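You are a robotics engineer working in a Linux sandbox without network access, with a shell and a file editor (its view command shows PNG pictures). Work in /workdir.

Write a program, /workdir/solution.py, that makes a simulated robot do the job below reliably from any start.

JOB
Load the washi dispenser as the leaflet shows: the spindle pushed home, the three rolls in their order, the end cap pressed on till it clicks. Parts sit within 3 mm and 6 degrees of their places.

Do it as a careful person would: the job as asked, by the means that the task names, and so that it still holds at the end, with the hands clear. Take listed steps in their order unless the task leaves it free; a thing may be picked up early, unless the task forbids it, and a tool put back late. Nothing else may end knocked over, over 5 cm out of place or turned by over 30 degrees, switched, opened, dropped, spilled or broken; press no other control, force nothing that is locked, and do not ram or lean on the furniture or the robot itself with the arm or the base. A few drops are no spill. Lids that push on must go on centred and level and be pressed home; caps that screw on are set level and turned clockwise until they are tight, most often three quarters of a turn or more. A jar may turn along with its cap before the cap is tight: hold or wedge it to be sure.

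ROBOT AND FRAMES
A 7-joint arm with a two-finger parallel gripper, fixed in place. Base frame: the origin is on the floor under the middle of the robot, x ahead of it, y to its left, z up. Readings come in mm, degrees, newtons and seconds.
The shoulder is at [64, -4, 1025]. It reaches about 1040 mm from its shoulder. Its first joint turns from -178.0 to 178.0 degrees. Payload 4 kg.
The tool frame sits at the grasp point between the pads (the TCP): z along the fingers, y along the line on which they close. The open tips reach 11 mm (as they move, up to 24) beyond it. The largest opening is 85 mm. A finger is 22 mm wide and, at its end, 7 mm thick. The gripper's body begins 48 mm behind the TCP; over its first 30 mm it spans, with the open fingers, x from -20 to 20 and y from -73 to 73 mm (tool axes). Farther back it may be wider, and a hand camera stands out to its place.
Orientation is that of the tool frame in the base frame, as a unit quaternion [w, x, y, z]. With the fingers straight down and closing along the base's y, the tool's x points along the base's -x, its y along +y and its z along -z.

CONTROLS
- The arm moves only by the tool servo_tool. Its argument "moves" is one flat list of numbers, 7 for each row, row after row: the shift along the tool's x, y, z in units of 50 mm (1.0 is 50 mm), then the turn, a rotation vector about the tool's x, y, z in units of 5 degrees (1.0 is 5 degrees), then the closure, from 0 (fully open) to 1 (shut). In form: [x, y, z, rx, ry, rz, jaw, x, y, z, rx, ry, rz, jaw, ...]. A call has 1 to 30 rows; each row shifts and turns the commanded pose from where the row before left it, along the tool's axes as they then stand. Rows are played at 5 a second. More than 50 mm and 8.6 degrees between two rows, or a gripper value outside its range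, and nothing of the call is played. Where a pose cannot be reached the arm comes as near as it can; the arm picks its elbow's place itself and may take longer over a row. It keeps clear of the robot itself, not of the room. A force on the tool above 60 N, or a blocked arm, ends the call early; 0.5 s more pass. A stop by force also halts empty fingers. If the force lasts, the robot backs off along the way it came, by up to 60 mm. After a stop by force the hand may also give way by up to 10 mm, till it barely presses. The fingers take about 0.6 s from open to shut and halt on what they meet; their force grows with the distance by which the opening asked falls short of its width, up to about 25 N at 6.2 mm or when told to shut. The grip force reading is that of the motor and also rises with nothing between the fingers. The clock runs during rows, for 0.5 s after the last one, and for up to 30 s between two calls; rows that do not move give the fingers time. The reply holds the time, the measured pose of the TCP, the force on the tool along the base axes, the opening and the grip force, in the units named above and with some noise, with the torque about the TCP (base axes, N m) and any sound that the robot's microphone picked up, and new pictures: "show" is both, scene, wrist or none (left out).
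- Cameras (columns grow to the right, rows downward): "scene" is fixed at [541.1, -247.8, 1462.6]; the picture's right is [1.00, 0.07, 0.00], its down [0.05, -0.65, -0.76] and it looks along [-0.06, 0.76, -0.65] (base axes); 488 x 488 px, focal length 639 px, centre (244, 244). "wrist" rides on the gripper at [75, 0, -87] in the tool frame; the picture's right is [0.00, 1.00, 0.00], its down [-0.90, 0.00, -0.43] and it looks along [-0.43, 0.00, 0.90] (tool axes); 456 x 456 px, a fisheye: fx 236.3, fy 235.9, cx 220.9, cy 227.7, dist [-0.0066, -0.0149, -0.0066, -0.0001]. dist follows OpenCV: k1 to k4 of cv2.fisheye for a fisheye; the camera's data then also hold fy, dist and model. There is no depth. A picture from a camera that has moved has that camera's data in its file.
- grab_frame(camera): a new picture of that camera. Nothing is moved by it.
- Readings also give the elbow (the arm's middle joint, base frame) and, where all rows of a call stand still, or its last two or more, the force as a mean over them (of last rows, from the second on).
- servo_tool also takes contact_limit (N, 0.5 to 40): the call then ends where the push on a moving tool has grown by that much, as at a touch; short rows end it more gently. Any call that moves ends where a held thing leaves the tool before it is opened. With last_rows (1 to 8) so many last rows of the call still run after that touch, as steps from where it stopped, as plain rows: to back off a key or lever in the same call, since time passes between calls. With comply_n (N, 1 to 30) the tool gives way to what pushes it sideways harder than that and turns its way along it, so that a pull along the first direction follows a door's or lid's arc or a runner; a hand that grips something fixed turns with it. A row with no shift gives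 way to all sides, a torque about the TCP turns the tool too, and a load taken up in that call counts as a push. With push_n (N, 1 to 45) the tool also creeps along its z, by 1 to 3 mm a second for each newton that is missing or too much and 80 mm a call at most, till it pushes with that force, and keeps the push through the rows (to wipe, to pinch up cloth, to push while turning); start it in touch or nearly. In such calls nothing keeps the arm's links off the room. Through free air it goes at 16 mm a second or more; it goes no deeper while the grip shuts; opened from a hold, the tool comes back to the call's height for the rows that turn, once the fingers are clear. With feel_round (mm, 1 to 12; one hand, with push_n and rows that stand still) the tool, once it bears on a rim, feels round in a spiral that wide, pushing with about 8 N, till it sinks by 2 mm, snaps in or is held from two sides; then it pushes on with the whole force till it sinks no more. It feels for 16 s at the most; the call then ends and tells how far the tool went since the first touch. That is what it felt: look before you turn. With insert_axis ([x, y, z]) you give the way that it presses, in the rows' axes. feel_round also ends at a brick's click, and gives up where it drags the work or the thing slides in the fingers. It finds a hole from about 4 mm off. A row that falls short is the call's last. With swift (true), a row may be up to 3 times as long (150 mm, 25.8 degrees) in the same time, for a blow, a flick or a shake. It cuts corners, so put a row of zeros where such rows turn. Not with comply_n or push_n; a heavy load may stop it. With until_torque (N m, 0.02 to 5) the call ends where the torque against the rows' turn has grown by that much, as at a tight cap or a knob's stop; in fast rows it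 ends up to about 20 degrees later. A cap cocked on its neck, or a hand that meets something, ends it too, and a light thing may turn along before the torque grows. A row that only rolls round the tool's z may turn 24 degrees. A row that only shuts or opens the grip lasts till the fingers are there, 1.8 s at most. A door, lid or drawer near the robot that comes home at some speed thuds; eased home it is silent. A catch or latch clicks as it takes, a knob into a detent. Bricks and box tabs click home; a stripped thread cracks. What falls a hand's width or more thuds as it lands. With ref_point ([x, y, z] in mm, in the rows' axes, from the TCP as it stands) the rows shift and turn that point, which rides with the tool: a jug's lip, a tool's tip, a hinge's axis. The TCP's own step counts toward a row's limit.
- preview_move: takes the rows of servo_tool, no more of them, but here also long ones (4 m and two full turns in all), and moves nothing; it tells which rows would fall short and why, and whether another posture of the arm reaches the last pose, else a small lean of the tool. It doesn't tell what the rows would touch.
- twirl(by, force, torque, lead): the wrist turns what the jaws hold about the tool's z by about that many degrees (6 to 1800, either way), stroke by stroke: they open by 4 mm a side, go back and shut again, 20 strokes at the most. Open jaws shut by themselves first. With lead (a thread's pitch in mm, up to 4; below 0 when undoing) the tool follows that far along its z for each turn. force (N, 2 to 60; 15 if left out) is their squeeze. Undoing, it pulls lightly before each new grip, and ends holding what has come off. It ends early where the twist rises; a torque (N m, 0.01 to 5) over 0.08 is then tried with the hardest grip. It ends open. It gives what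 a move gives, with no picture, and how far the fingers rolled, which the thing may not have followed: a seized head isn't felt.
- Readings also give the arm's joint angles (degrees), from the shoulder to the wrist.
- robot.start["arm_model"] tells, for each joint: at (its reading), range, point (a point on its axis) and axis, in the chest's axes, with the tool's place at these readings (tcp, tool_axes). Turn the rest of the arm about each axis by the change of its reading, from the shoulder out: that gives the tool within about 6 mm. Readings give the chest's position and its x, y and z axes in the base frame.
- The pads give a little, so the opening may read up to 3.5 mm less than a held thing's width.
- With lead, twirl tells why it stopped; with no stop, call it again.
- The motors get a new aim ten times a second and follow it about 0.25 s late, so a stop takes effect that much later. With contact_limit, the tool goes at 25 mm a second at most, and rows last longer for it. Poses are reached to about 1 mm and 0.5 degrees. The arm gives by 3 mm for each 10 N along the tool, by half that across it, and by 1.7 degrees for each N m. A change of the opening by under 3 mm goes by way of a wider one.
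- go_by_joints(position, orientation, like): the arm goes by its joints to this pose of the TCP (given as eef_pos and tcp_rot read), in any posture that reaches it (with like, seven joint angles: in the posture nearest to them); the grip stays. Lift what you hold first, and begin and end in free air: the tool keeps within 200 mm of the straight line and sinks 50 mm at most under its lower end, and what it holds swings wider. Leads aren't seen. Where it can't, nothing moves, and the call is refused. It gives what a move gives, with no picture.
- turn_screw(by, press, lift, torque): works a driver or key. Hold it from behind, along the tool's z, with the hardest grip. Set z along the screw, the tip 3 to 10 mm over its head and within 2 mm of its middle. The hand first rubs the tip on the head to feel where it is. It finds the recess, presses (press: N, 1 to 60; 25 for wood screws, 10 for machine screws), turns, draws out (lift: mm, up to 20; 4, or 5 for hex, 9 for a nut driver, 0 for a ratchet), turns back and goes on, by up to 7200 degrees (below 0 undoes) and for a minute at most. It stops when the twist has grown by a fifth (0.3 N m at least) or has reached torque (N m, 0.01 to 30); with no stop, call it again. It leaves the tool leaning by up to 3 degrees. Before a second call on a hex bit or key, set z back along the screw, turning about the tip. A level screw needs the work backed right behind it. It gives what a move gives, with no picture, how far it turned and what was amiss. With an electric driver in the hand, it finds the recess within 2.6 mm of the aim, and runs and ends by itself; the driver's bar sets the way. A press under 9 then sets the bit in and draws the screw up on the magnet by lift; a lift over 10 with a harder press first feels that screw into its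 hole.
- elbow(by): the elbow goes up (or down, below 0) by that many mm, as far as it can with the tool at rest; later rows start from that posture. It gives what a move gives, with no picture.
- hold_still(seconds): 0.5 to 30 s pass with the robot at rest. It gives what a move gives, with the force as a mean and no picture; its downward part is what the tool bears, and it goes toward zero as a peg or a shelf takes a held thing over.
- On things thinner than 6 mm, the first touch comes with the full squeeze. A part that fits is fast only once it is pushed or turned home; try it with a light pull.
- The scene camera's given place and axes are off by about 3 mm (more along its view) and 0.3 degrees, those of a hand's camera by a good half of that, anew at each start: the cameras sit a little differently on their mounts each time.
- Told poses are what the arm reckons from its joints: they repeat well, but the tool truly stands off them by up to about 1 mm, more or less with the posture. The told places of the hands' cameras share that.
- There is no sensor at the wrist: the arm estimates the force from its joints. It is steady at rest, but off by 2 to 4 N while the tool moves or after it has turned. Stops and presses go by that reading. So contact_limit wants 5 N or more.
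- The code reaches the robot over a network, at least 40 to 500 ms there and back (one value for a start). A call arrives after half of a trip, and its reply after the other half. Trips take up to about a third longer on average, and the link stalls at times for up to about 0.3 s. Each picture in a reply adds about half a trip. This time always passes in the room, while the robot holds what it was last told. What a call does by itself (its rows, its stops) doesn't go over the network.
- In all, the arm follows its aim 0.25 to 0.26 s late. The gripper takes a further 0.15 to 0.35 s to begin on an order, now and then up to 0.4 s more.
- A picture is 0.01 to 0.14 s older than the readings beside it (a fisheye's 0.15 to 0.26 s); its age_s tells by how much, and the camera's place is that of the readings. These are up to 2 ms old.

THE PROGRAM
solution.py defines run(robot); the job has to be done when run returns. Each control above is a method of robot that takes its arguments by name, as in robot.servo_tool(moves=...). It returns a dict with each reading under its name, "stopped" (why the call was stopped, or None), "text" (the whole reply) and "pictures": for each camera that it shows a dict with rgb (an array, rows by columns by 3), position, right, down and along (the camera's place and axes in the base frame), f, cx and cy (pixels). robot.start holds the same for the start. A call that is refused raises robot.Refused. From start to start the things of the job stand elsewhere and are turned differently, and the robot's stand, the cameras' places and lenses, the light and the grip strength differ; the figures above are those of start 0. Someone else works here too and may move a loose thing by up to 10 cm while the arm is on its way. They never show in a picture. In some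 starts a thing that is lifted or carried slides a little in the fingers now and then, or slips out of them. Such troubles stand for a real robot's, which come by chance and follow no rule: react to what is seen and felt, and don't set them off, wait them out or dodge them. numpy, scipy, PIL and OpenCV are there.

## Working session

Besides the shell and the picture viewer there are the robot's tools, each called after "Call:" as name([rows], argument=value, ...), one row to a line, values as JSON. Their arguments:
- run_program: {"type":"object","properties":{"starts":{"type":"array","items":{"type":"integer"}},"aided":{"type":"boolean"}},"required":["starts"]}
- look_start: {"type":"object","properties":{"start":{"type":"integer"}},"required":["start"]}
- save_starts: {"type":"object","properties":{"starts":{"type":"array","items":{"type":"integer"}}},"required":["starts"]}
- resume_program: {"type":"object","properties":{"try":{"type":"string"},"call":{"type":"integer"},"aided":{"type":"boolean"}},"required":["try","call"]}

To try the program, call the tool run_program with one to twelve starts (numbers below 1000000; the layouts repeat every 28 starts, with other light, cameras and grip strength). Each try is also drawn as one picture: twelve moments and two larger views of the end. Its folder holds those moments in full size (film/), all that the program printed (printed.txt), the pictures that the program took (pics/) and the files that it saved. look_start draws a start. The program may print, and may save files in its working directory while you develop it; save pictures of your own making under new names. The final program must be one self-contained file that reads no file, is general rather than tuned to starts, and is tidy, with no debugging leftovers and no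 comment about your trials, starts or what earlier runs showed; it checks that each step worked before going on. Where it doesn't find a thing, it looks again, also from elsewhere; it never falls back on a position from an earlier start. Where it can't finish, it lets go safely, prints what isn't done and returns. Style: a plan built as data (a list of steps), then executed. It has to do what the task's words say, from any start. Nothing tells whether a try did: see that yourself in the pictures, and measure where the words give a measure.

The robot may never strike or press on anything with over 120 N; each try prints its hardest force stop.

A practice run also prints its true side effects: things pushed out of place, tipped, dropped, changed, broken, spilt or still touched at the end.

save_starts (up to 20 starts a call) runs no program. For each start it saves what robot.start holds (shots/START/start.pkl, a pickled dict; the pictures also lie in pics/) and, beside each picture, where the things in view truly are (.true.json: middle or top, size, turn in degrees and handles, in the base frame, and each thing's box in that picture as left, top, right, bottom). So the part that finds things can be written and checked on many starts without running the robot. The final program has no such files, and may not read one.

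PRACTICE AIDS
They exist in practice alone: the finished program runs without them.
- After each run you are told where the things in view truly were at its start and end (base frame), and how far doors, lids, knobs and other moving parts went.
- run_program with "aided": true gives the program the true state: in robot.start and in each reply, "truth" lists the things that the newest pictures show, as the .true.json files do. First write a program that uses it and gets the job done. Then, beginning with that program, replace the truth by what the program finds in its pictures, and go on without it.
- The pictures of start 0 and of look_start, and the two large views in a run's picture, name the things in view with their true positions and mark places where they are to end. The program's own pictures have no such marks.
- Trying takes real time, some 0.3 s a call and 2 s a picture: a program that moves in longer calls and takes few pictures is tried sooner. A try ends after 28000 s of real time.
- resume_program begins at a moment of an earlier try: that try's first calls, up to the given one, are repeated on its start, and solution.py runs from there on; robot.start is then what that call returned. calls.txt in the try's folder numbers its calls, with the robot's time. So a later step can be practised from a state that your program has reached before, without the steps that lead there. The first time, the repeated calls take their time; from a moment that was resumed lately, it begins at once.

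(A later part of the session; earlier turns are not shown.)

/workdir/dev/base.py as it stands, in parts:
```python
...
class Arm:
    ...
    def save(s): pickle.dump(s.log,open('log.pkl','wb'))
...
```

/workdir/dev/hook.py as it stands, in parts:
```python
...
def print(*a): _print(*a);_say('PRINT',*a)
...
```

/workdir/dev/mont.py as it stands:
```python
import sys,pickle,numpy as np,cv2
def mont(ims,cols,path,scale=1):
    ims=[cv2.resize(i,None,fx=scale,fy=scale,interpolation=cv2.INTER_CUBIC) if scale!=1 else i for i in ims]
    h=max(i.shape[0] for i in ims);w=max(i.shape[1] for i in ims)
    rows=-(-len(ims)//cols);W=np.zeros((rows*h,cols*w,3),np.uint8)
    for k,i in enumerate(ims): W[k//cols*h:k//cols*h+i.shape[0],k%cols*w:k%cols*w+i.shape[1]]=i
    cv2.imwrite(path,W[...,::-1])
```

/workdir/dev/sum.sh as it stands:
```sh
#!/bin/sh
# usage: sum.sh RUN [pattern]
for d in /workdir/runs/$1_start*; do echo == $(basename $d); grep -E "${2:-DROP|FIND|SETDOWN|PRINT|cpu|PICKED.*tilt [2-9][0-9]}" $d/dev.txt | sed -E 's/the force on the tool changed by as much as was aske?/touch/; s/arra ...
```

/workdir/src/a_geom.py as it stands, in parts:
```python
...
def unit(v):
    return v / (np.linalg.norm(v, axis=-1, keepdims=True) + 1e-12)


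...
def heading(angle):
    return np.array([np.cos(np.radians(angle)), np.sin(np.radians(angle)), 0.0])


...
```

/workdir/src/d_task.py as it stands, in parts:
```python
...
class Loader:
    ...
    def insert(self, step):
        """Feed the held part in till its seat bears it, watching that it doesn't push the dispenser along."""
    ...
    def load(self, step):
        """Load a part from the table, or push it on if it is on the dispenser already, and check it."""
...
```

Call:
run_program(starts=[55,56,57,58,60,61,64,65,43])

```text
start 55: the program ran to its end; ended at 362 s after 190 calls; force stops 0; side effects: none; picture: runs/023_start55/film.png
truly, at the start (base frame, mm): washi dispenser middle [497.0, 385.0, 780.0], turned -120.0 degrees; wooden spindle middle [631.0, 109.0, 760.0], turned 42.0 degrees; pink washi roll middle [693.0, 242.0, 767.0], turned -133.0 degrees; green washi roll middle [587.0, 248.0, 767.0], turned 13.0 degrees; purple washi roll middle [575.0, 302.0, 767.0], turned 13.0 degrees; end cap middle [732.0, 203.0, 767.0], turned 47.0 degrees; heart bead middle [262.0, 525.0, 760.0], turned -45.0 degrees; gold spacer middle [295.0, 493.0, 754.0], turned -45.0 degrees; purple bead middle [327.0, 460.0, 757.0], turned -45.0 degrees; bead board middle [315.0, 513.0, 748.0], turned -45.0 degrees; green bead middle [334.0, 532.0, 757.0], turned -45.0 degrees; gold spacer middle [302.0, 565.0, 754.0], turned -45.0 degrees; knurled end knob middle [367.0, 500.0, 758.0], turned -135.0 degrees; marble pen holder middle [219.0, 629.0, 762.0], turned -45.0 degrees
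truly, at the end (base frame, mm): washi dispenser middle [497.0, 385.0, 780.0], turned -120.0 degrees; wooden spindle middle [512.0, 385.0, 797.0], turned 12.0 degrees; pink washi roll middle [517.0, 394.0, 797.0], turned -13.0 degrees; green washi roll middle [509.0, 381.0, 796.0], turned 10.0 degrees; purple washi roll middle [501.0, 367.0, 795.0], turned -8.0 degrees; end cap middle [493.0, 352.0, 796.0], turned 135.0 degrees; knurled end knob middle [367.0, 500.0, 758.0], turned -135.0 degrees; purple bead middle [327.0, 460.0, 757.0], turned -45.0 degrees; green bead middle [334.0, 532.0, 757.0], turned -45.0 degrees; leaflet middle [687.0, 445.0, 883.0], turned -45.0 degrees; bead board middle [315.0, 513.0, 748.0], turned -45.0 degrees; gold spacer middle [295.0, 493.0, 754.0], turned -45.0 degrees; gold spacer middle [302.0, 565.0, 754.0], turned -45.0 degrees; heart bead middle [262.0, 525.0, 760.0], turned -45.0 degrees; roll rest middle [582.0, 275.0, 745.0], turned -77.0 degrees; leaflet middle [363.0, 773.0, 883.0], turned -45.0 degrees
The dispenser is loaded.

start 56: the program ran to its end; ended at 372 s after 194 calls; force stops 0; side effects: none; picture: runs/023_start56/film.png
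truly, at the start (base frame, mm): washi dispenser middle [455.0, 570.0, 780.0], turned 76.0 degrees; wooden spindle middle [719.0, 250.0, 760.0], turned 37.0 degrees; pink washi roll middle [614.0, 457.0, 767.0], turned -137.0 degrees; green washi roll middle [585.0, 356.0, 767.0], turned 38.0 degrees; purple washi roll middle [551.0, 399.0, 767.0], turned 38.0 degrees; end cap middle [650.0, 416.0, 767.0], turned 43.0 degrees; purple bead middle [292.0, 637.0, 757.0], turned -45.0 degrees; gold spacer middle [259.0, 670.0, 754.0], turned -45.0 degrees; heart bead middle [227.0, 702.0, 760.0], turned -45.0 degrees; bead board middle [279.0, 689.0, 748.0], turned -45.0 degrees; knurled end knob middle [332.0, 677.0, 758.0], turned -135.0 degrees; green bead middle [299.0, 709.0, 757.0], turned -45.0 degrees; gold spacer middle [266.0, 742.0, 754.0], turned -45.0 degrees
truly, at the end (base frame, mm): washi dispenser middle [454.0, 569.0, 780.0], turned 77.0 degrees; wooden spindle middle [440.0, 565.0, 797.0], turned -74.0 degrees; pink washi roll middle [438.0, 555.0, 796.0], turned -76.0 degrees; green washi roll middle [441.0, 570.0, 796.0], turned -23.0 degrees; purple washi roll middle [445.0, 585.0, 796.0], turned -42.0 degrees; end cap middle [449.0, 602.0, 796.0], turned -20.0 degrees; purple bead middle [292.0, 637.0, 757.0], turned -45.0 degrees; knurled end knob middle [332.0, 677.0, 758.0], turned -135.0 degrees; gold spacer middle [259.0, 670.0, 754.0], turned -45.0 degrees; green bead middle [299.0, 709.0, 757.0], turned -45.0 degrees; bead board middle [279.0, 689.0, 748.0], turned -45.0 degrees; heart bead middle [227.0, 702.0, 760.0], turned -45.0 degrees; gold spacer middle [266.0, 742.0, 754.0], turned -45.0 degrees; leaflet middle [639.0, 639.0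, 883.0], turned -45.0 degrees; roll rest middle [568.0, 377.0, 745.0], turned -52.0 degrees; roll rest middle [631.0, 435.0, 745.0], turned -47.0 degrees
The dispenser is loaded.

start 57: the program ran to its end; ended at 355 s after 180 calls; force stops 0; side effects: none; picture: runs/023_start57/film.png
truly, at the start (base frame, mm): washi dispenser middle [413.0, 361.0, 780.0], turned 63.0 degrees; wooden spindle middle [668.0, 153.0, 760.0], turned 45.0 degrees; pink washi roll middle [618.0, 350.0, 767.0], turned -146.0 degrees; green washi roll middle [585.0, 257.0, 767.0], turned 58.0 degrees; purple washi roll middle [539.0, 287.0, 767.0], turned 58.0 degrees; end cap middle [647.0, 304.0, 767.0], turned 34.0 degrees; purple bead middle [221.0, 566.0, 757.0], turned -45.0 degrees; gold spacer middle [189.0, 599.0, 754.0], turned -45.0 degrees; heart bead middle [156.0, 631.0, 760.0], turned -45.0 degrees; bead board middle [208.0, 619.0, 748.0], turned -45.0 degrees; knurled end knob middle [261.0, 606.0, 758.0], turned -135.0 degrees; green bead middle [228.0, 639.0, 757.0], turned -45.0 degrees
truly, at the end (base frame, mm): washi dispenser middle [412.0, 360.0, 780.0], turned 63.0 degrees; wooden spindle middle [397.0, 360.0, 797.0], turned 168.0 degrees; pink washi roll middle [393.0, 350.0, 796.0], turned -34.0 degrees; green washi roll middle [400.0, 364.0, 796.0], turned 167.0 degrees; purple washi roll middle [406.0, 378.0, 795.0], turned 168.0 degrees; end cap middle [414.0, 393.0, 796.0], turned -32.0 degrees; purple bead middle [221.0, 566.0, 757.0], turned -45.0 degrees; knurled end knob middle [261.0, 606.0, 758.0], turned -135.0 degrees; gold spacer middle [189.0, 599.0, 754.0], turned -45.0 degrees; roll rest middle [563.0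, 274.0, 745.0], turned -32.0 degrees; bead board middle [208.0, 619.0, 748.0], turned -45.0 degrees; leaflet middle [588.0, 549.0, 883.0], turned -46.0 degrees; green bead middle [228.0, 639.0, 757.0], turned -45.0 degrees; heart bead middle [156.0, 631.0, 760.0], turned -45.0 degrees; roll rest middle [633.0, 327.0, 745.0], turned -56.0 degrees; gold spacer middle [196.0, 671.0, 754.0], turned -45.0 degrees
The dispenser is loaded.

start 58: the program ran to its end; ended at 322 s after 181 calls; force stops 0; side effects: none; picture: runs/023_start58/film.png
truly, at the start (base frame, mm): washi dispenser middle [460.0, 337.0, 780.0], turned -23.0 degrees; wooden spindle middle [781.0, 50.0, 760.0], turned 62.0 degrees; pink washi roll middle [717.0, 195.0, 767.0], turned -151.0 degrees; green washi roll middle [628.0, 102.0, 767.0], turned 40.0 degrees; purple washi roll middle [593.0, 144.0, 767.0], turned 40.0 degrees; end cap middle [741.0, 146.0, 767.0], turned 28.0 degrees; roll rest middle [611.0, 124.0, 745.0], turned -50.0 degrees
truly, at the end (base frame, mm): washi dispenser middle [459.0, 283.0, 780.0], turned -22.0 degrees; pink washi roll middle [448.0, 301.0, 796.0], turned -128.0 degrees; green washi roll middle [462.0, 295.0, 796.0], turned 75.0 degrees; purple washi roll middle [476.0, 289.0, 796.0], turned 80.0 degrees; end cap middle [493.0, 283.0, 796.0], turned 80.0 degrees; roll rest middle [611.0, 123.0, 745.0], turned -50.0 degrees; roll rest middle [730.0, 171.0, 745.0], turned -62.0 degrees; purple bead middle [363.0, 425.0, 757.0], turned -45.0 degrees; leaflet middle [704.0, 421.0, 883.0], turned -42.0 degrees; knurled end knob middle [402.0, 465.0, 758.0], turned -135.0 degrees; gold spacer middle [330.0, 457.0, 754.0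], turned -45.0 degrees; bead board middle [350.0, 477.0, 748.0], turned -45.0 degrees; green bead middle [370.0, 497.0, 757.0], turned -45.0 degrees; heart bead middle [298.0, 490.0, 760.0], turned -45.0 degrees; spindle rest middle [787.0, 48.0, 745.0], turned -27.0 degrees; gold spacer middle [337.0, 530.0, 754.0], turned -45.0 degrees
The dispenser is loaded.

start 60: the program ran to its end; ended at 305 s after 172 calls; force stops 0; side effects: none; picture: runs/023_start60/film.png
truly, at the start (base frame, mm): washi dispenser middle [547.0, 407.0, 780.0], turned 24.0 degrees; wooden spindle middle [791.0, 165.0, 760.0], turned 60.0 degrees; pink washi roll middle [689.0, 276.0, 767.0], turned -130.0 degrees; green washi roll middle [708.0, 63.0, 767.0], turned 29.0 degrees; purple washi roll middle [681.0, 111.0, 767.0], turned 29.0 degrees; end cap middle [730.0, 239.0, 767.0], turned 50.0 degrees; purple bead middle [398.0, 460.0, 757.0], turned -45.0 degrees; gold spacer middle [366.0, 493.0, 754.0], turned -45.0 degrees; heart bead middle [333.0, 525.0, 760.0], turned -45.0 degrees; knurled end knob middle [438.0, 500.0, 758.0], turned -135.0 degrees; bead board middle [385.0, 513.0, 748.0], turned -45.0 degrees; green bead middle [405.0, 532.0, 757.0], turned -45.0 degrees; gold spacer middle [373.0, 565.0, 754.0], turned -45.0 degrees; marble pen holder middle [290.0, 629.0, 762.0], turned -45.0 degrees
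truly, at the end (base frame, mm): washi dispenser middle [545.0, 407.0, 780.0], turned 25.0 degrees; pink washi roll middle [525.0, 411.0, 797.0], turned -82.0 degrees; green washi roll middle [538.0, 417.0, 796.0], turned 122.0 degrees; purple washi roll middle [552.0, 423.0, 796.0], turned 127.0 degrees; end cap middle [568.0, 431.0, 796.0], turned -86.0 degrees; leaflet middle [753.0, 445.0, 883.0], turned -45.0 degrees; roll rest middle [709.0, 257.0, 745.0], turned -40.0 degrees; knurled end knob middle [438.0, 500.0, 758.0], turned -135.0 degrees; purple bead middle [398.0, 460.0, 757.0], turned -45.0 degrees; green bead middle [405.0, 532.0, 757.0], turned -45.0 degrees; bead board middle [385.0, 513.0, 748.0], turned -45.0 degrees; spindle rest middle [797.0, 163.0, 745.0], turned -30.0 degrees; gold spacer middle [366.0, 493.0, 754.0], turned -45.0 degrees; roll rest middle [695.0, 88.0, 745.0], turned -61.0 degrees; gold spacer middle [373.0, 565.0, 754.0], turned -45.0 degrees; heart bead middle [333.0, 525.0, 760.0], turned -45.0 degrees
The dispenser is loaded.

start 61: the program ran to its end; ended at 347 s after 181 calls; force stops 0; side effects: none; picture: runs/023_start61/film.png
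truly, at the start (base frame, mm): washi dispenser middle [603.0, 325.0, 780.0], turned 87.0 degrees; wooden spindle middle [713.0, 63.0, 760.0], turned 40.0 degrees; pink washi roll middle [723.0, 260.0, 767.0], turned -127.0 degrees; green washi roll middle [700.0, 180.0, 767.0], turned 42.0 degrees; purple washi roll middle [663.0, 221.0, 767.0], turned 42.0 degrees; end cap middle [766.0, 226.0, 767.0], turned 53.0 degrees; purple bead middle [363.0, 496.0, 757.0], turned -45.0 degrees; gold spacer middle [330.0, 528.0, 754.0], turned -45.0 degrees; heart bead middle [298.0, 561.0, 760.0], turned -45.0 degrees; bead board middle [350.0, 548.0, 748.0], turned -45.0 degrees; knurled end knob middle [402.0, 535.0, 758.0], turned -135.0 degrees; green bead middle [370.0, 568.0, 757.0], turned -45.0 degrees; gold spacer middle [337.0, 600.0, 754.0], turned -45.0 degrees; marble pen holder middle [254.0, 665.0, 762.0], turned -45.0 degrees
truly, at the end (base frame, mm): washi dispenser middle [603.0, 324.0, 780.0], turned 88.0 degrees; wooden spindle middle [590.0, 318.0, 797.0], turned -99.0 degrees; pink washi roll middle [589.0, 308.0, 797.0], turned -164.0 degrees; green washi roll middle [590.0, 323.0, 796.0], turned -33.0 degrees; purple washi roll middle [591.0, 338.0, 795.0], turned -67.0 degrees; end cap middle [591.0, 356.0, 796.0], turned -13.0 degrees; roll rest middle [681.0, 200.0, 745.0], turned -48.0 degrees; leaflet middle [728.0, 455.0, 883.0], turned -48.0 degrees; roll rest middle [745.0, 244.0, 745.0], turned -36.0 degrees; purple bead middle [363.0, 496.0, 757.0], turned -45.0 degrees; knurled end knob middle [402.0, 535.0, 758.0], turned -135.0 degrees; spindle rest middle [718.0, 59.0, 745.0], turned -50.0 degrees; gold spacer middle [330.0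, 528.0, 754.0], turned -45.0 degrees; bead board middle [350.0, 548.0, 748.0], turned -45.0 degrees; green bead middle [370.0, 568.0, 757.0], turned -45.0 degrees; heart bead middle [298.0, 561.0, 760.0], turned -45.0 degrees
The dispenser is loaded.

start 64: the program ran to its end; ended at 352 s after 193 calls; force stops 0; side effects: none; picture: runs/023_start64/film.png
truly, at the start (base frame, mm): washi dispenser middle [406.0, 490.0, 780.0], turned 142.0 degrees; wooden spindle middle [770.0, 187.0, 760.0], turned 68.0 degrees; pink washi roll middle [616.0, 357.0, 767.0], turned -136.0 degrees; green washi roll middle [624.0, 197.0, 767.0], turned 43.0 degrees; purple washi roll middle [586.0, 237.0, 767.0], turned 43.0 degrees; end cap middle [652.0, 317.0, 767.0], turned 44.0 degrees; purple bead middle [292.0, 566.0, 757.0], turned -45.0 degrees; gold spacer middle [259.0, 599.0, 754.0], turned -45.0 degrees; heart bead middle [227.0, 631.0, 760.0], turned -45.0 degrees; knurled end knob middle [332.0, 606.0, 758.0], turned -135.0 degrees; bead board middle [279.0, 619.0, 748.0], turned -45.0 degrees; green bead middle [299.0, 639.0, 757.0], turned -45.0 degrees; gold spacer middle [266.0, 671.0, 754.0], turned -45.0 degrees; marble pen holder middle [184.0, 735.0, 762.0], turned -45.0 degrees
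truly, at the end (base frame, mm): washi dispenser middle [406.0, 490.0, 780.0], turned 142.0 degrees; pink washi roll middle [412.0, 470.0, 796.0], turned -112.0 degrees; green washi roll middle [400.0, 479.0, 796.0], turned 28.0 degrees; purple washi roll middle [388.0, 488.0, 796.0], turned 12.0 degrees; end cap middle [374.0, 499.0, 796.0], turned 39.0 degrees; purple bead middle [292.0, 566.0, 757.0], turned -45.0 degrees; knurled end knob middle [332.0, 606.0, 758.0], turned -135.0 degrees; gold spacer middle [259.0, 599.0, 754.0], turned -45.0 degrees; bead board middle [279.0, 619.0, 748.0], turned -45.0 degrees; green bead middle [299.0, 639.0, 757.0], turned -45.0 degrees; heart bead middle [227.0, 631.0, 760.0], turned -45.0 degrees; marble pen holder middle [184.0, 735.0, 762.0], turned -45.0 degrees; leaflet middle [667.0, 522.0, 883.0], turned -45.0 degrees; roll rest middle [633.0, 336.0, 745.0], turned -46.0 degrees; roll rest middle [605.0, 218.0, 745.0], turned -47.0 degrees; leaflet middle [328.0, 879.0, 883.0], turned -45.0 degrees
The dispenser is loaded.

start 65: the program ran to its end; ended at 300 s after 176 calls; force stops 0; side effects: none; picture: runs/023_start65/film.png
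truly, at the start (base frame, mm): washi dispenser middle [550.0, 379.0, 780.0], turned 130.0 degrees; wooden spindle middle [757.0, 169.0, 760.0], turned 22.0 degrees; pink washi roll middle [661.0, 335.0, 767.0], turned -141.0 degrees; green washi roll middle [607.0, 198.0, 767.0], turned 43.0 degrees; purple washi roll middle [570.0, 238.0, 767.0], turned 43.0 degrees; end cap middle [694.0, 291.0, 767.0], turned 39.0 degrees; roll rest middle [589.0, 219.0, 745.0], turned -47.0 degrees
truly, at the end (base frame, mm): washi dispenser middle [551.0, 378.0, 780.0], turned 131.0 degrees; wooden spindle middle [546.0, 365.0, 797.0], turned -48.0 degrees; pink washi roll middle [553.0, 357.0, 797.0], turned -133.0 degrees; green washi roll middle [543.0, 368.0, 796.0], turned -22.0 degrees; purple washi roll middle [533.0, 380.0, 795.0], turned 6.0 degrees; end cap middle [521.0, 393.0, 796.0], turned -18.0 degrees; roll rest middle [587.0, 217.0, 745.0], turned -47.0 degrees; roll rest middle [677.0, 313.0, 745.0], turned -51.0 degrees; leaflet middle [656.0, 527.0, 883.0], turned -42.0 degrees; spindle rest middle [760.0, 164.0, 745.0], turned -67.0 degrees; purple bead middle [292.0, 566.0, 757.0], turned -45.0 degrees; knurled end knob middle [332.0, 606.0, 758.0], turned -135.0 degrees; gold spacer middle [259.0, 599.0, 754.0], turned -45.0 degrees
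The dispenser is loaded.

start 43: the program ran to its end; ended at 362 s after 175 calls; force stops 0; side effects: none; picture: runs/023_start43/film.png
truly, at the start (base frame, mm): washi dispenser middle [435.0, 496.0, 780.0], turned -168.0 degrees; wooden spindle middle [647.0, 161.0, 760.0], turned 34.0 degrees; pink washi roll middle [586.0, 418.0, 767.0], turned -144.0 degrees; green washi roll middle [534.0, 305.0, 767.0], turned 21.0 degrees; purple washi roll middle [515.0, 357.0, 767.0], turned 21.0 degrees; end cap middle [616.0, 373.0, 767.0], turned 35.0 degrees; purple bead middle [292.0, 566.0, 757.0], turned -45.0 degrees; gold spacer middle [260.0, 599.0, 754.0], turned -45.0 degrees; knurled end knob middle [332.0, 606.0, 758.0], turned -135.0 degrees; heart bead middle [227.0, 631.0, 760.0], turned -45.0 degrees; bead board middle [279.0, 619.0, 748.0], turned -45.0 degrees; green bead middle [299.0, 639.0, 757.0], turned -45.0 degrees; gold spacer middle [267.0, 671.0, 754.0], turned -45.0 degrees; roll rest middle [526.0, 331.0, 745.0], turned -69.0 degrees; marble pen holder middle [184.0, 735.0, 762.0], turned -45.0 degrees; roll rest middle [601.0, 395.0, 745.0], turned -54.0 degrees
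truly, at the end (base frame, mm): washi dispenser middle [436.0, 496.0, 780.0], turned -168.0 degrees; pink washi roll middle [455.0, 487.0, 797.0], turned -69.0 degrees; green washi roll middle [440.0, 484.0, 796.0], turned -46.0 degrees; purple washi roll middle [425.0, 481.0, 796.0], turned 91.0 degrees; end cap middle [408.0, 477.0, 796.0], turned 45.0 degrees; roll rest middle [525.0, 331.0, 745.0], turned -70.0 degrees; purple bead middle [292.0, 566.0, 757.0], turned -45.0 degrees; roll rest middle [601.0, 396.0, 745.0], turned -55.0 degrees; knurled end knob middle [332.0, 606.0, 758.0], turned -135.0 degrees; leaflet middle [650.0, 529.0, 883.0], turned -42.0 degrees; gold spacer middle [260.0, 599.0, 754.0], turned -45.0 degrees; bead board middle [279.0, 619.0, 748.0], turned -45.0 degrees; green bead middle [299.0, 639.0, 757.0], turned -45.0 degrees; heart bead middle [227.0, 631.0, 760.0], turned -45.0 degrees; gold spacer middle [267.0, 671.0, 754.0], turned -45.0 degrees; spindle rest middle [651.0, 156.0, 745.0], turned -56.0 degrees
The dispenser is loaded.
```

```bash
cd /workdir; ls runs/023_start58; dev/sum.sh 023 "FIND|SETDOWN|PRINT|PRESS|moved [1-9][0-9]"; grep -E "dispenser" runs/023_start58/dev.txt | cut -c1-130 | head -20
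```

```text
calls.txt
dev.txt
film
film.png
log.pkl
pics
printed.txt
solution.py
== 023_start43
347.7 PRESS calls 4 went [-1. 0.4 -0.5] True
361.7 PRINT The dispenser is loaded.
== 023_start55
348.8 PRESS calls 6 went [-1.2 0.8 -0. ] True
362.1 PRINT The dispenser is loaded.
== 023_start56
358.0 PRESS calls 5 went [-1. -0. -1.9] True
372.4 PRINT The dispenser is loaded.
== 023_start57
341.5 PRESS calls 7 went [-1.9 -0.3 -0.5] True
355.0 PRINT The dispenser is loaded.
== 023_start58
309.2 PRESS calls 7 went [-1.4 0.5 -0.4] True
321.7 PRINT The dispenser is loaded.
== 023_start60
292.2 PRESS calls 6 went [-0.9 0.2 -0.6] True
305.0 PRINT The dispenser is loaded.
== 023_start61
 43.4 #6 measure spindle 1 [698.8 80.8 750.5] yaw -50.1 moved 10.1 sup 0.68 rate 0.54 col 0.99
333.7 PRESS calls 6 went [-1. -1. -0.8] True
347.3 PRINT The dispenser is loaded.
== 023_start64
339.0 PRESS calls 6 went [-1.2 0.1 -0.4] True
351.9 PRINT The dispenser is loaded.
== 023_start65
288.0 PRESS calls 4 went [-0.6 -0.7 -0.9] True
300.4 PRINT The dispenser is loaded.
 18.5 #3 search dispenser 0.53[440 358 798]
 35.2 #4 measure dispenser 1 [436.6 359.5 798.7] yaw -28.0 moved 4.0 sup 0.13 rate 0.00 col 0.46
 35.2 #4 search dispenser 0.72[439 303 798] 0.33[447 306 800]
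 35.2 #4 measure dispenser 1 [439.4 303.2 798. ] yaw -22.1 moved 0.0 sup 0.94 rate 0.72 col 0.91
 39.5 #5 measure dispenser 1 [438.8 303.7 797.8] yaw -22.2 moved 0.7 sup 0.92 rate 0.74 col 0.89
 42.7 #6 measure dispenser 2 [438.9 303.9 798.2] yaw -22.1 moved 0.4 sup 0.84 rate 0.73 col 0.88
 66.5 #9 dispenser_stays dispenser 1 [439.7 303.4 797.6] yaw -22.2 moved 1.1 sup 0.95 rate 0.71 col 0.90
 72.4 #10 dispenser_stays dispenser 1 [440.2 303.4 798.2] yaw -22.2 moved 1.4 sup 0.86 rate 0.71 col 0.93
 80.5 #11 dispenser_stays dispenser 1 [440.5 303.4 798. ] yaw -22.3 moved 0.5 sup 0.86 rate 0.66 col 0.91
 83.7 #12 dispenser_stays dispenser 1 [440.5 303.5 798.2] yaw -22.3 moved 0.5 sup 0.86 rate 0.65 col 0.88
 95.0 #13 measure dispenser 1 [439.4 303.6 797.8] yaw -22.2 moved 0.7 sup 0.90 rate 0.73 col 0.86
 98.3 #14 measure dispenser 2 [439.3 303.8 797.9] yaw -22.1 moved 0.2 sup 0.91 rate 0.72 col 0.86
121.0 #17 dispenser_stays dispenser 1 [439.5 303.7 798. ] yaw -22.2 moved 0.2 sup 0.90 rate 0.74 col 0.87
127.3 #18 dispenser_stays dispenser 1 [439.9 303.7 798.6] yaw -22.2 moved 0.9 sup 0.84 rate 0.73 col 0.89
136.0 #19 dispenser_stays dispenser 1 [439.8 303.7 798.7] yaw -22.2 moved 0.3 sup 0.88 rate 0.71 col 0.89
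139.4 #20 dispenser_stays dispenser 1 [440.3 303.4 798.4] yaw -22.3 moved 0.6 sup 0.82 rate 0.66 col 0.89
152.8 #21 measure dispenser 1 [439.3 303.5 797.6] yaw -22.2 moved 0.9 sup 0.91 rate 0.72 col 0.86
156.0 #22 measure dispenser 2 [439.3 303.7 798. ] yaw -22.1 moved 0.4 sup 0.83 rate 0.72 col 0.85
178.7 #25 dispenser_stays dispenser 1 [439.6 303.6 798.2] yaw -22.2 moved 0.4 sup 0.86 rate 0.75 col 0.88
184.7 #26 dispenser_stays dispenser 1 [439.9 303.8 798.8] yaw -22.2 moved 1.0 sup 0.82 rate 0.74 col 0.89
```

View /workdir/runs/023_start58/film.png

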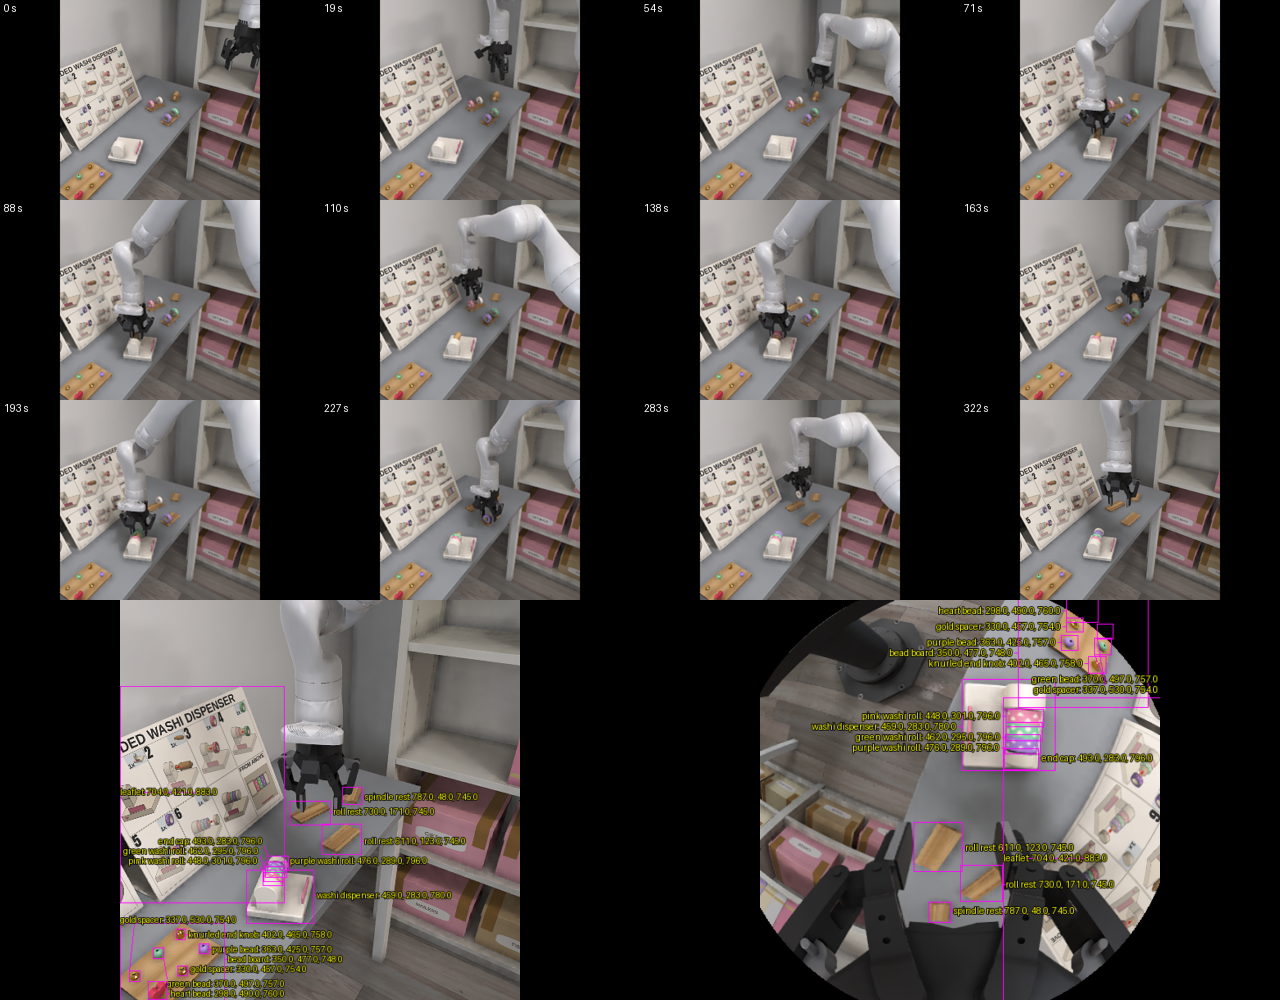

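```bash
cd /workdir; ls shots | wc -l; ls shots/3 shots/3/pics; python - <<'E'
import json,glob
t=json.load(open(glob.glob('shots/3/pics/*scene.true.json')[0]))
print([x for x in (t if isinstance(t,list) else t.get('things',t)) if 'leaflet' in str(x)])
E
```

```text
28
shots/3:
pics
start.pkl

shots/3/pics:
000_scene.json
000_scene.png
000_scene.true.json
000_wrist.json
000_wrist.png
000_wrist.true.json
[]
```

```bash
cd /workdir; python - <<'E'
import glob,numpy as np,cv2
from PIL import Image
ims=[]
for s in range(28):
    im=np.array(Image.open(f'shots/{s}/pics/000_scene.png').convert('RGB'))
    ims.append(cv2.putText(cv2.resize(im,(244,244),interpolation=cv2.INTER_AREA),str(s),(3,16),0,.6,(255,255,0),2))
Image.fromarray(np.vstack([np.hstack(ims[k:k+7]) for k in range(0,28,7)])).save('v/all.png')
E
ls runs/023_start58/film; ls runs | cut -d_ -f2 | sort -u | tr '\n' ' '
```

```text
00_0s.png
01_19s.png
02_54s.png
03_71s.png
04_88s.png
05_110s.png
06_138s.png
07_163s.png
08_193s.png
09_227s.png
10_283s.png
11_322s.png
start0 start1 start10 start11 start12 start13 start14 start15 start16 start17 start18 start19 start2 start21 start23 start26 start28 start29 start3 start30 start31 start32 start33 start34 start35 start36 start37 start38 start4 start41 start43 start47 start48 start5 start50 start52 start53 start54 start55 start56 start57 start58 start6 start60 start61 start64 start65 start7 start8 start9 
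```

View /workdir/v/all.png

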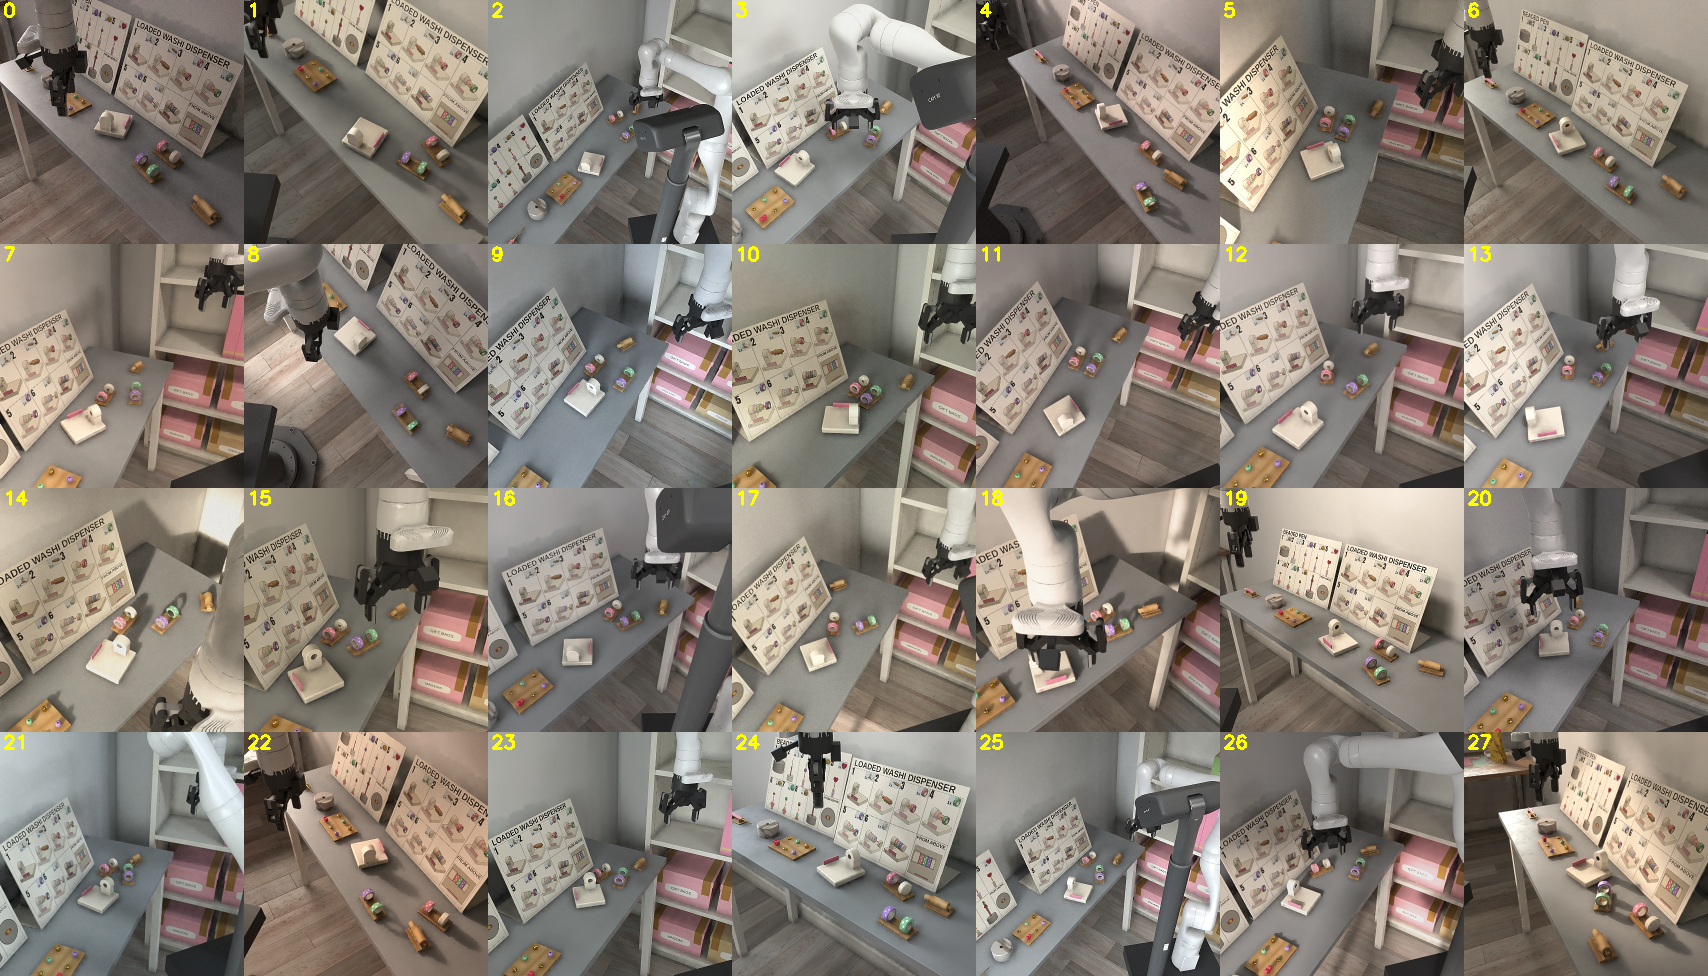

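```bash
cd /workdir; cat > dev/t40.py <<'E'
import sys;sys.path.insert(0,'dev')
from lib import *
from PIL import Image
def rect(s):
    p=pickle.load(open(f'shots/{s}/start.pkl','rb'))['pictures']['scene']
    n=heading(45);u=heading(-45);up=unit(Z+.27*n)
    a,b=np.meshgrid(np.arange(-450,550.),np.arange(330,-70,-1.))
    P=n*800+Z*740+a[...,None]*u+b[...,None]*up
    q=(P-np.array(p['position']))@np.column_stack([p['right'],p['down'],p['along']])
    uv=(q[...,:2]/q[...,2:]*p['f']+(p['cx'],p['cy'])).astype(np.float32)
    return cv2.remap(p['rgb'],uv,None,cv2.INTER_CUBIC)
sift=cv2.SIFT_create(contrastThreshold=.01)
ref=rect(24);Image.fromarray(ref).save('v/ref.png')
mask=np.zeros(ref.shape[:2],np.uint8)
k0,d0=sift.detectAndCompute(cv2.cvtColor(ref,cv2.COLOR_RGB2GRAY),None)
ims=[]
for s in range(28):
    im=rect(s);k,d=sift.detectAndCompute(cv2.cvtColor(im,cv2.COLOR_RGB2GRAY),None)
    m=[a for a,b in cv2.BFMatcher().knnMatch(d,d0,2) if a.distance<.85*b.distance]
    M,_=cv2.estimateAffinePartial2D(np.float32([k[x.queryIdx].pt for x in m]),np.float32([k0[x.trainIdx].pt for x in m]),ransacReprojThreshold=5)
    w=cv2.warpAffine(im,M,ref.shape[1::-1]) if M is not None else im
    ims.append(w)
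pickle.dump(ims,open('/tmp/leaf.pkl','wb'))
E
python dev/t40.py
```

```text
(no output)
```

View /workdir/v/ref.png

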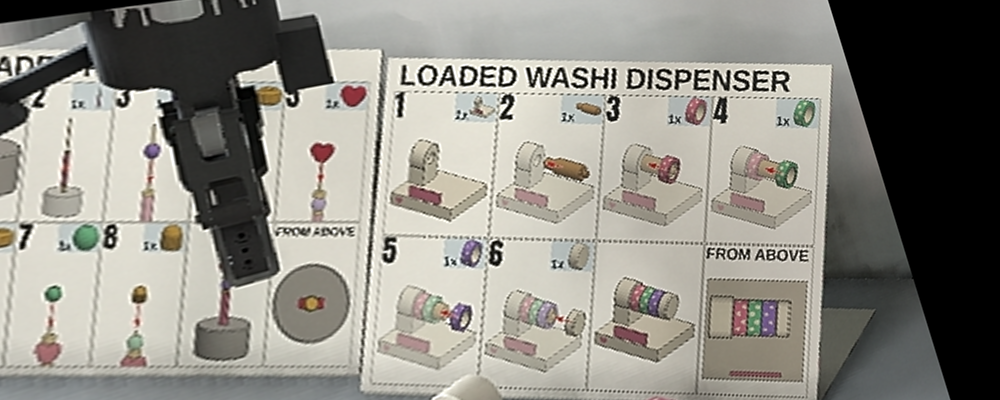

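```bash
cd /workdir; python - <<'E'
import pickle,cv2,numpy as np
from PIL import Image
ims=[cv2.putText(cv2.resize(w[50:400,360:840],(264,192),interpolation=cv2.INTER_AREA),str(s),(3,16),0,.6,(255,0,0),2) for s,w in enumerate(pickle.load(open('/tmp/leaf.pkl','rb')))]
ims+= [ims[0]*0]*2
Image.fromarray(np.vstack([np.hstack(ims[k:k+6]) for k in range(0,30,6)])).save('v/all.png')
E
```

```text
(no output)
```

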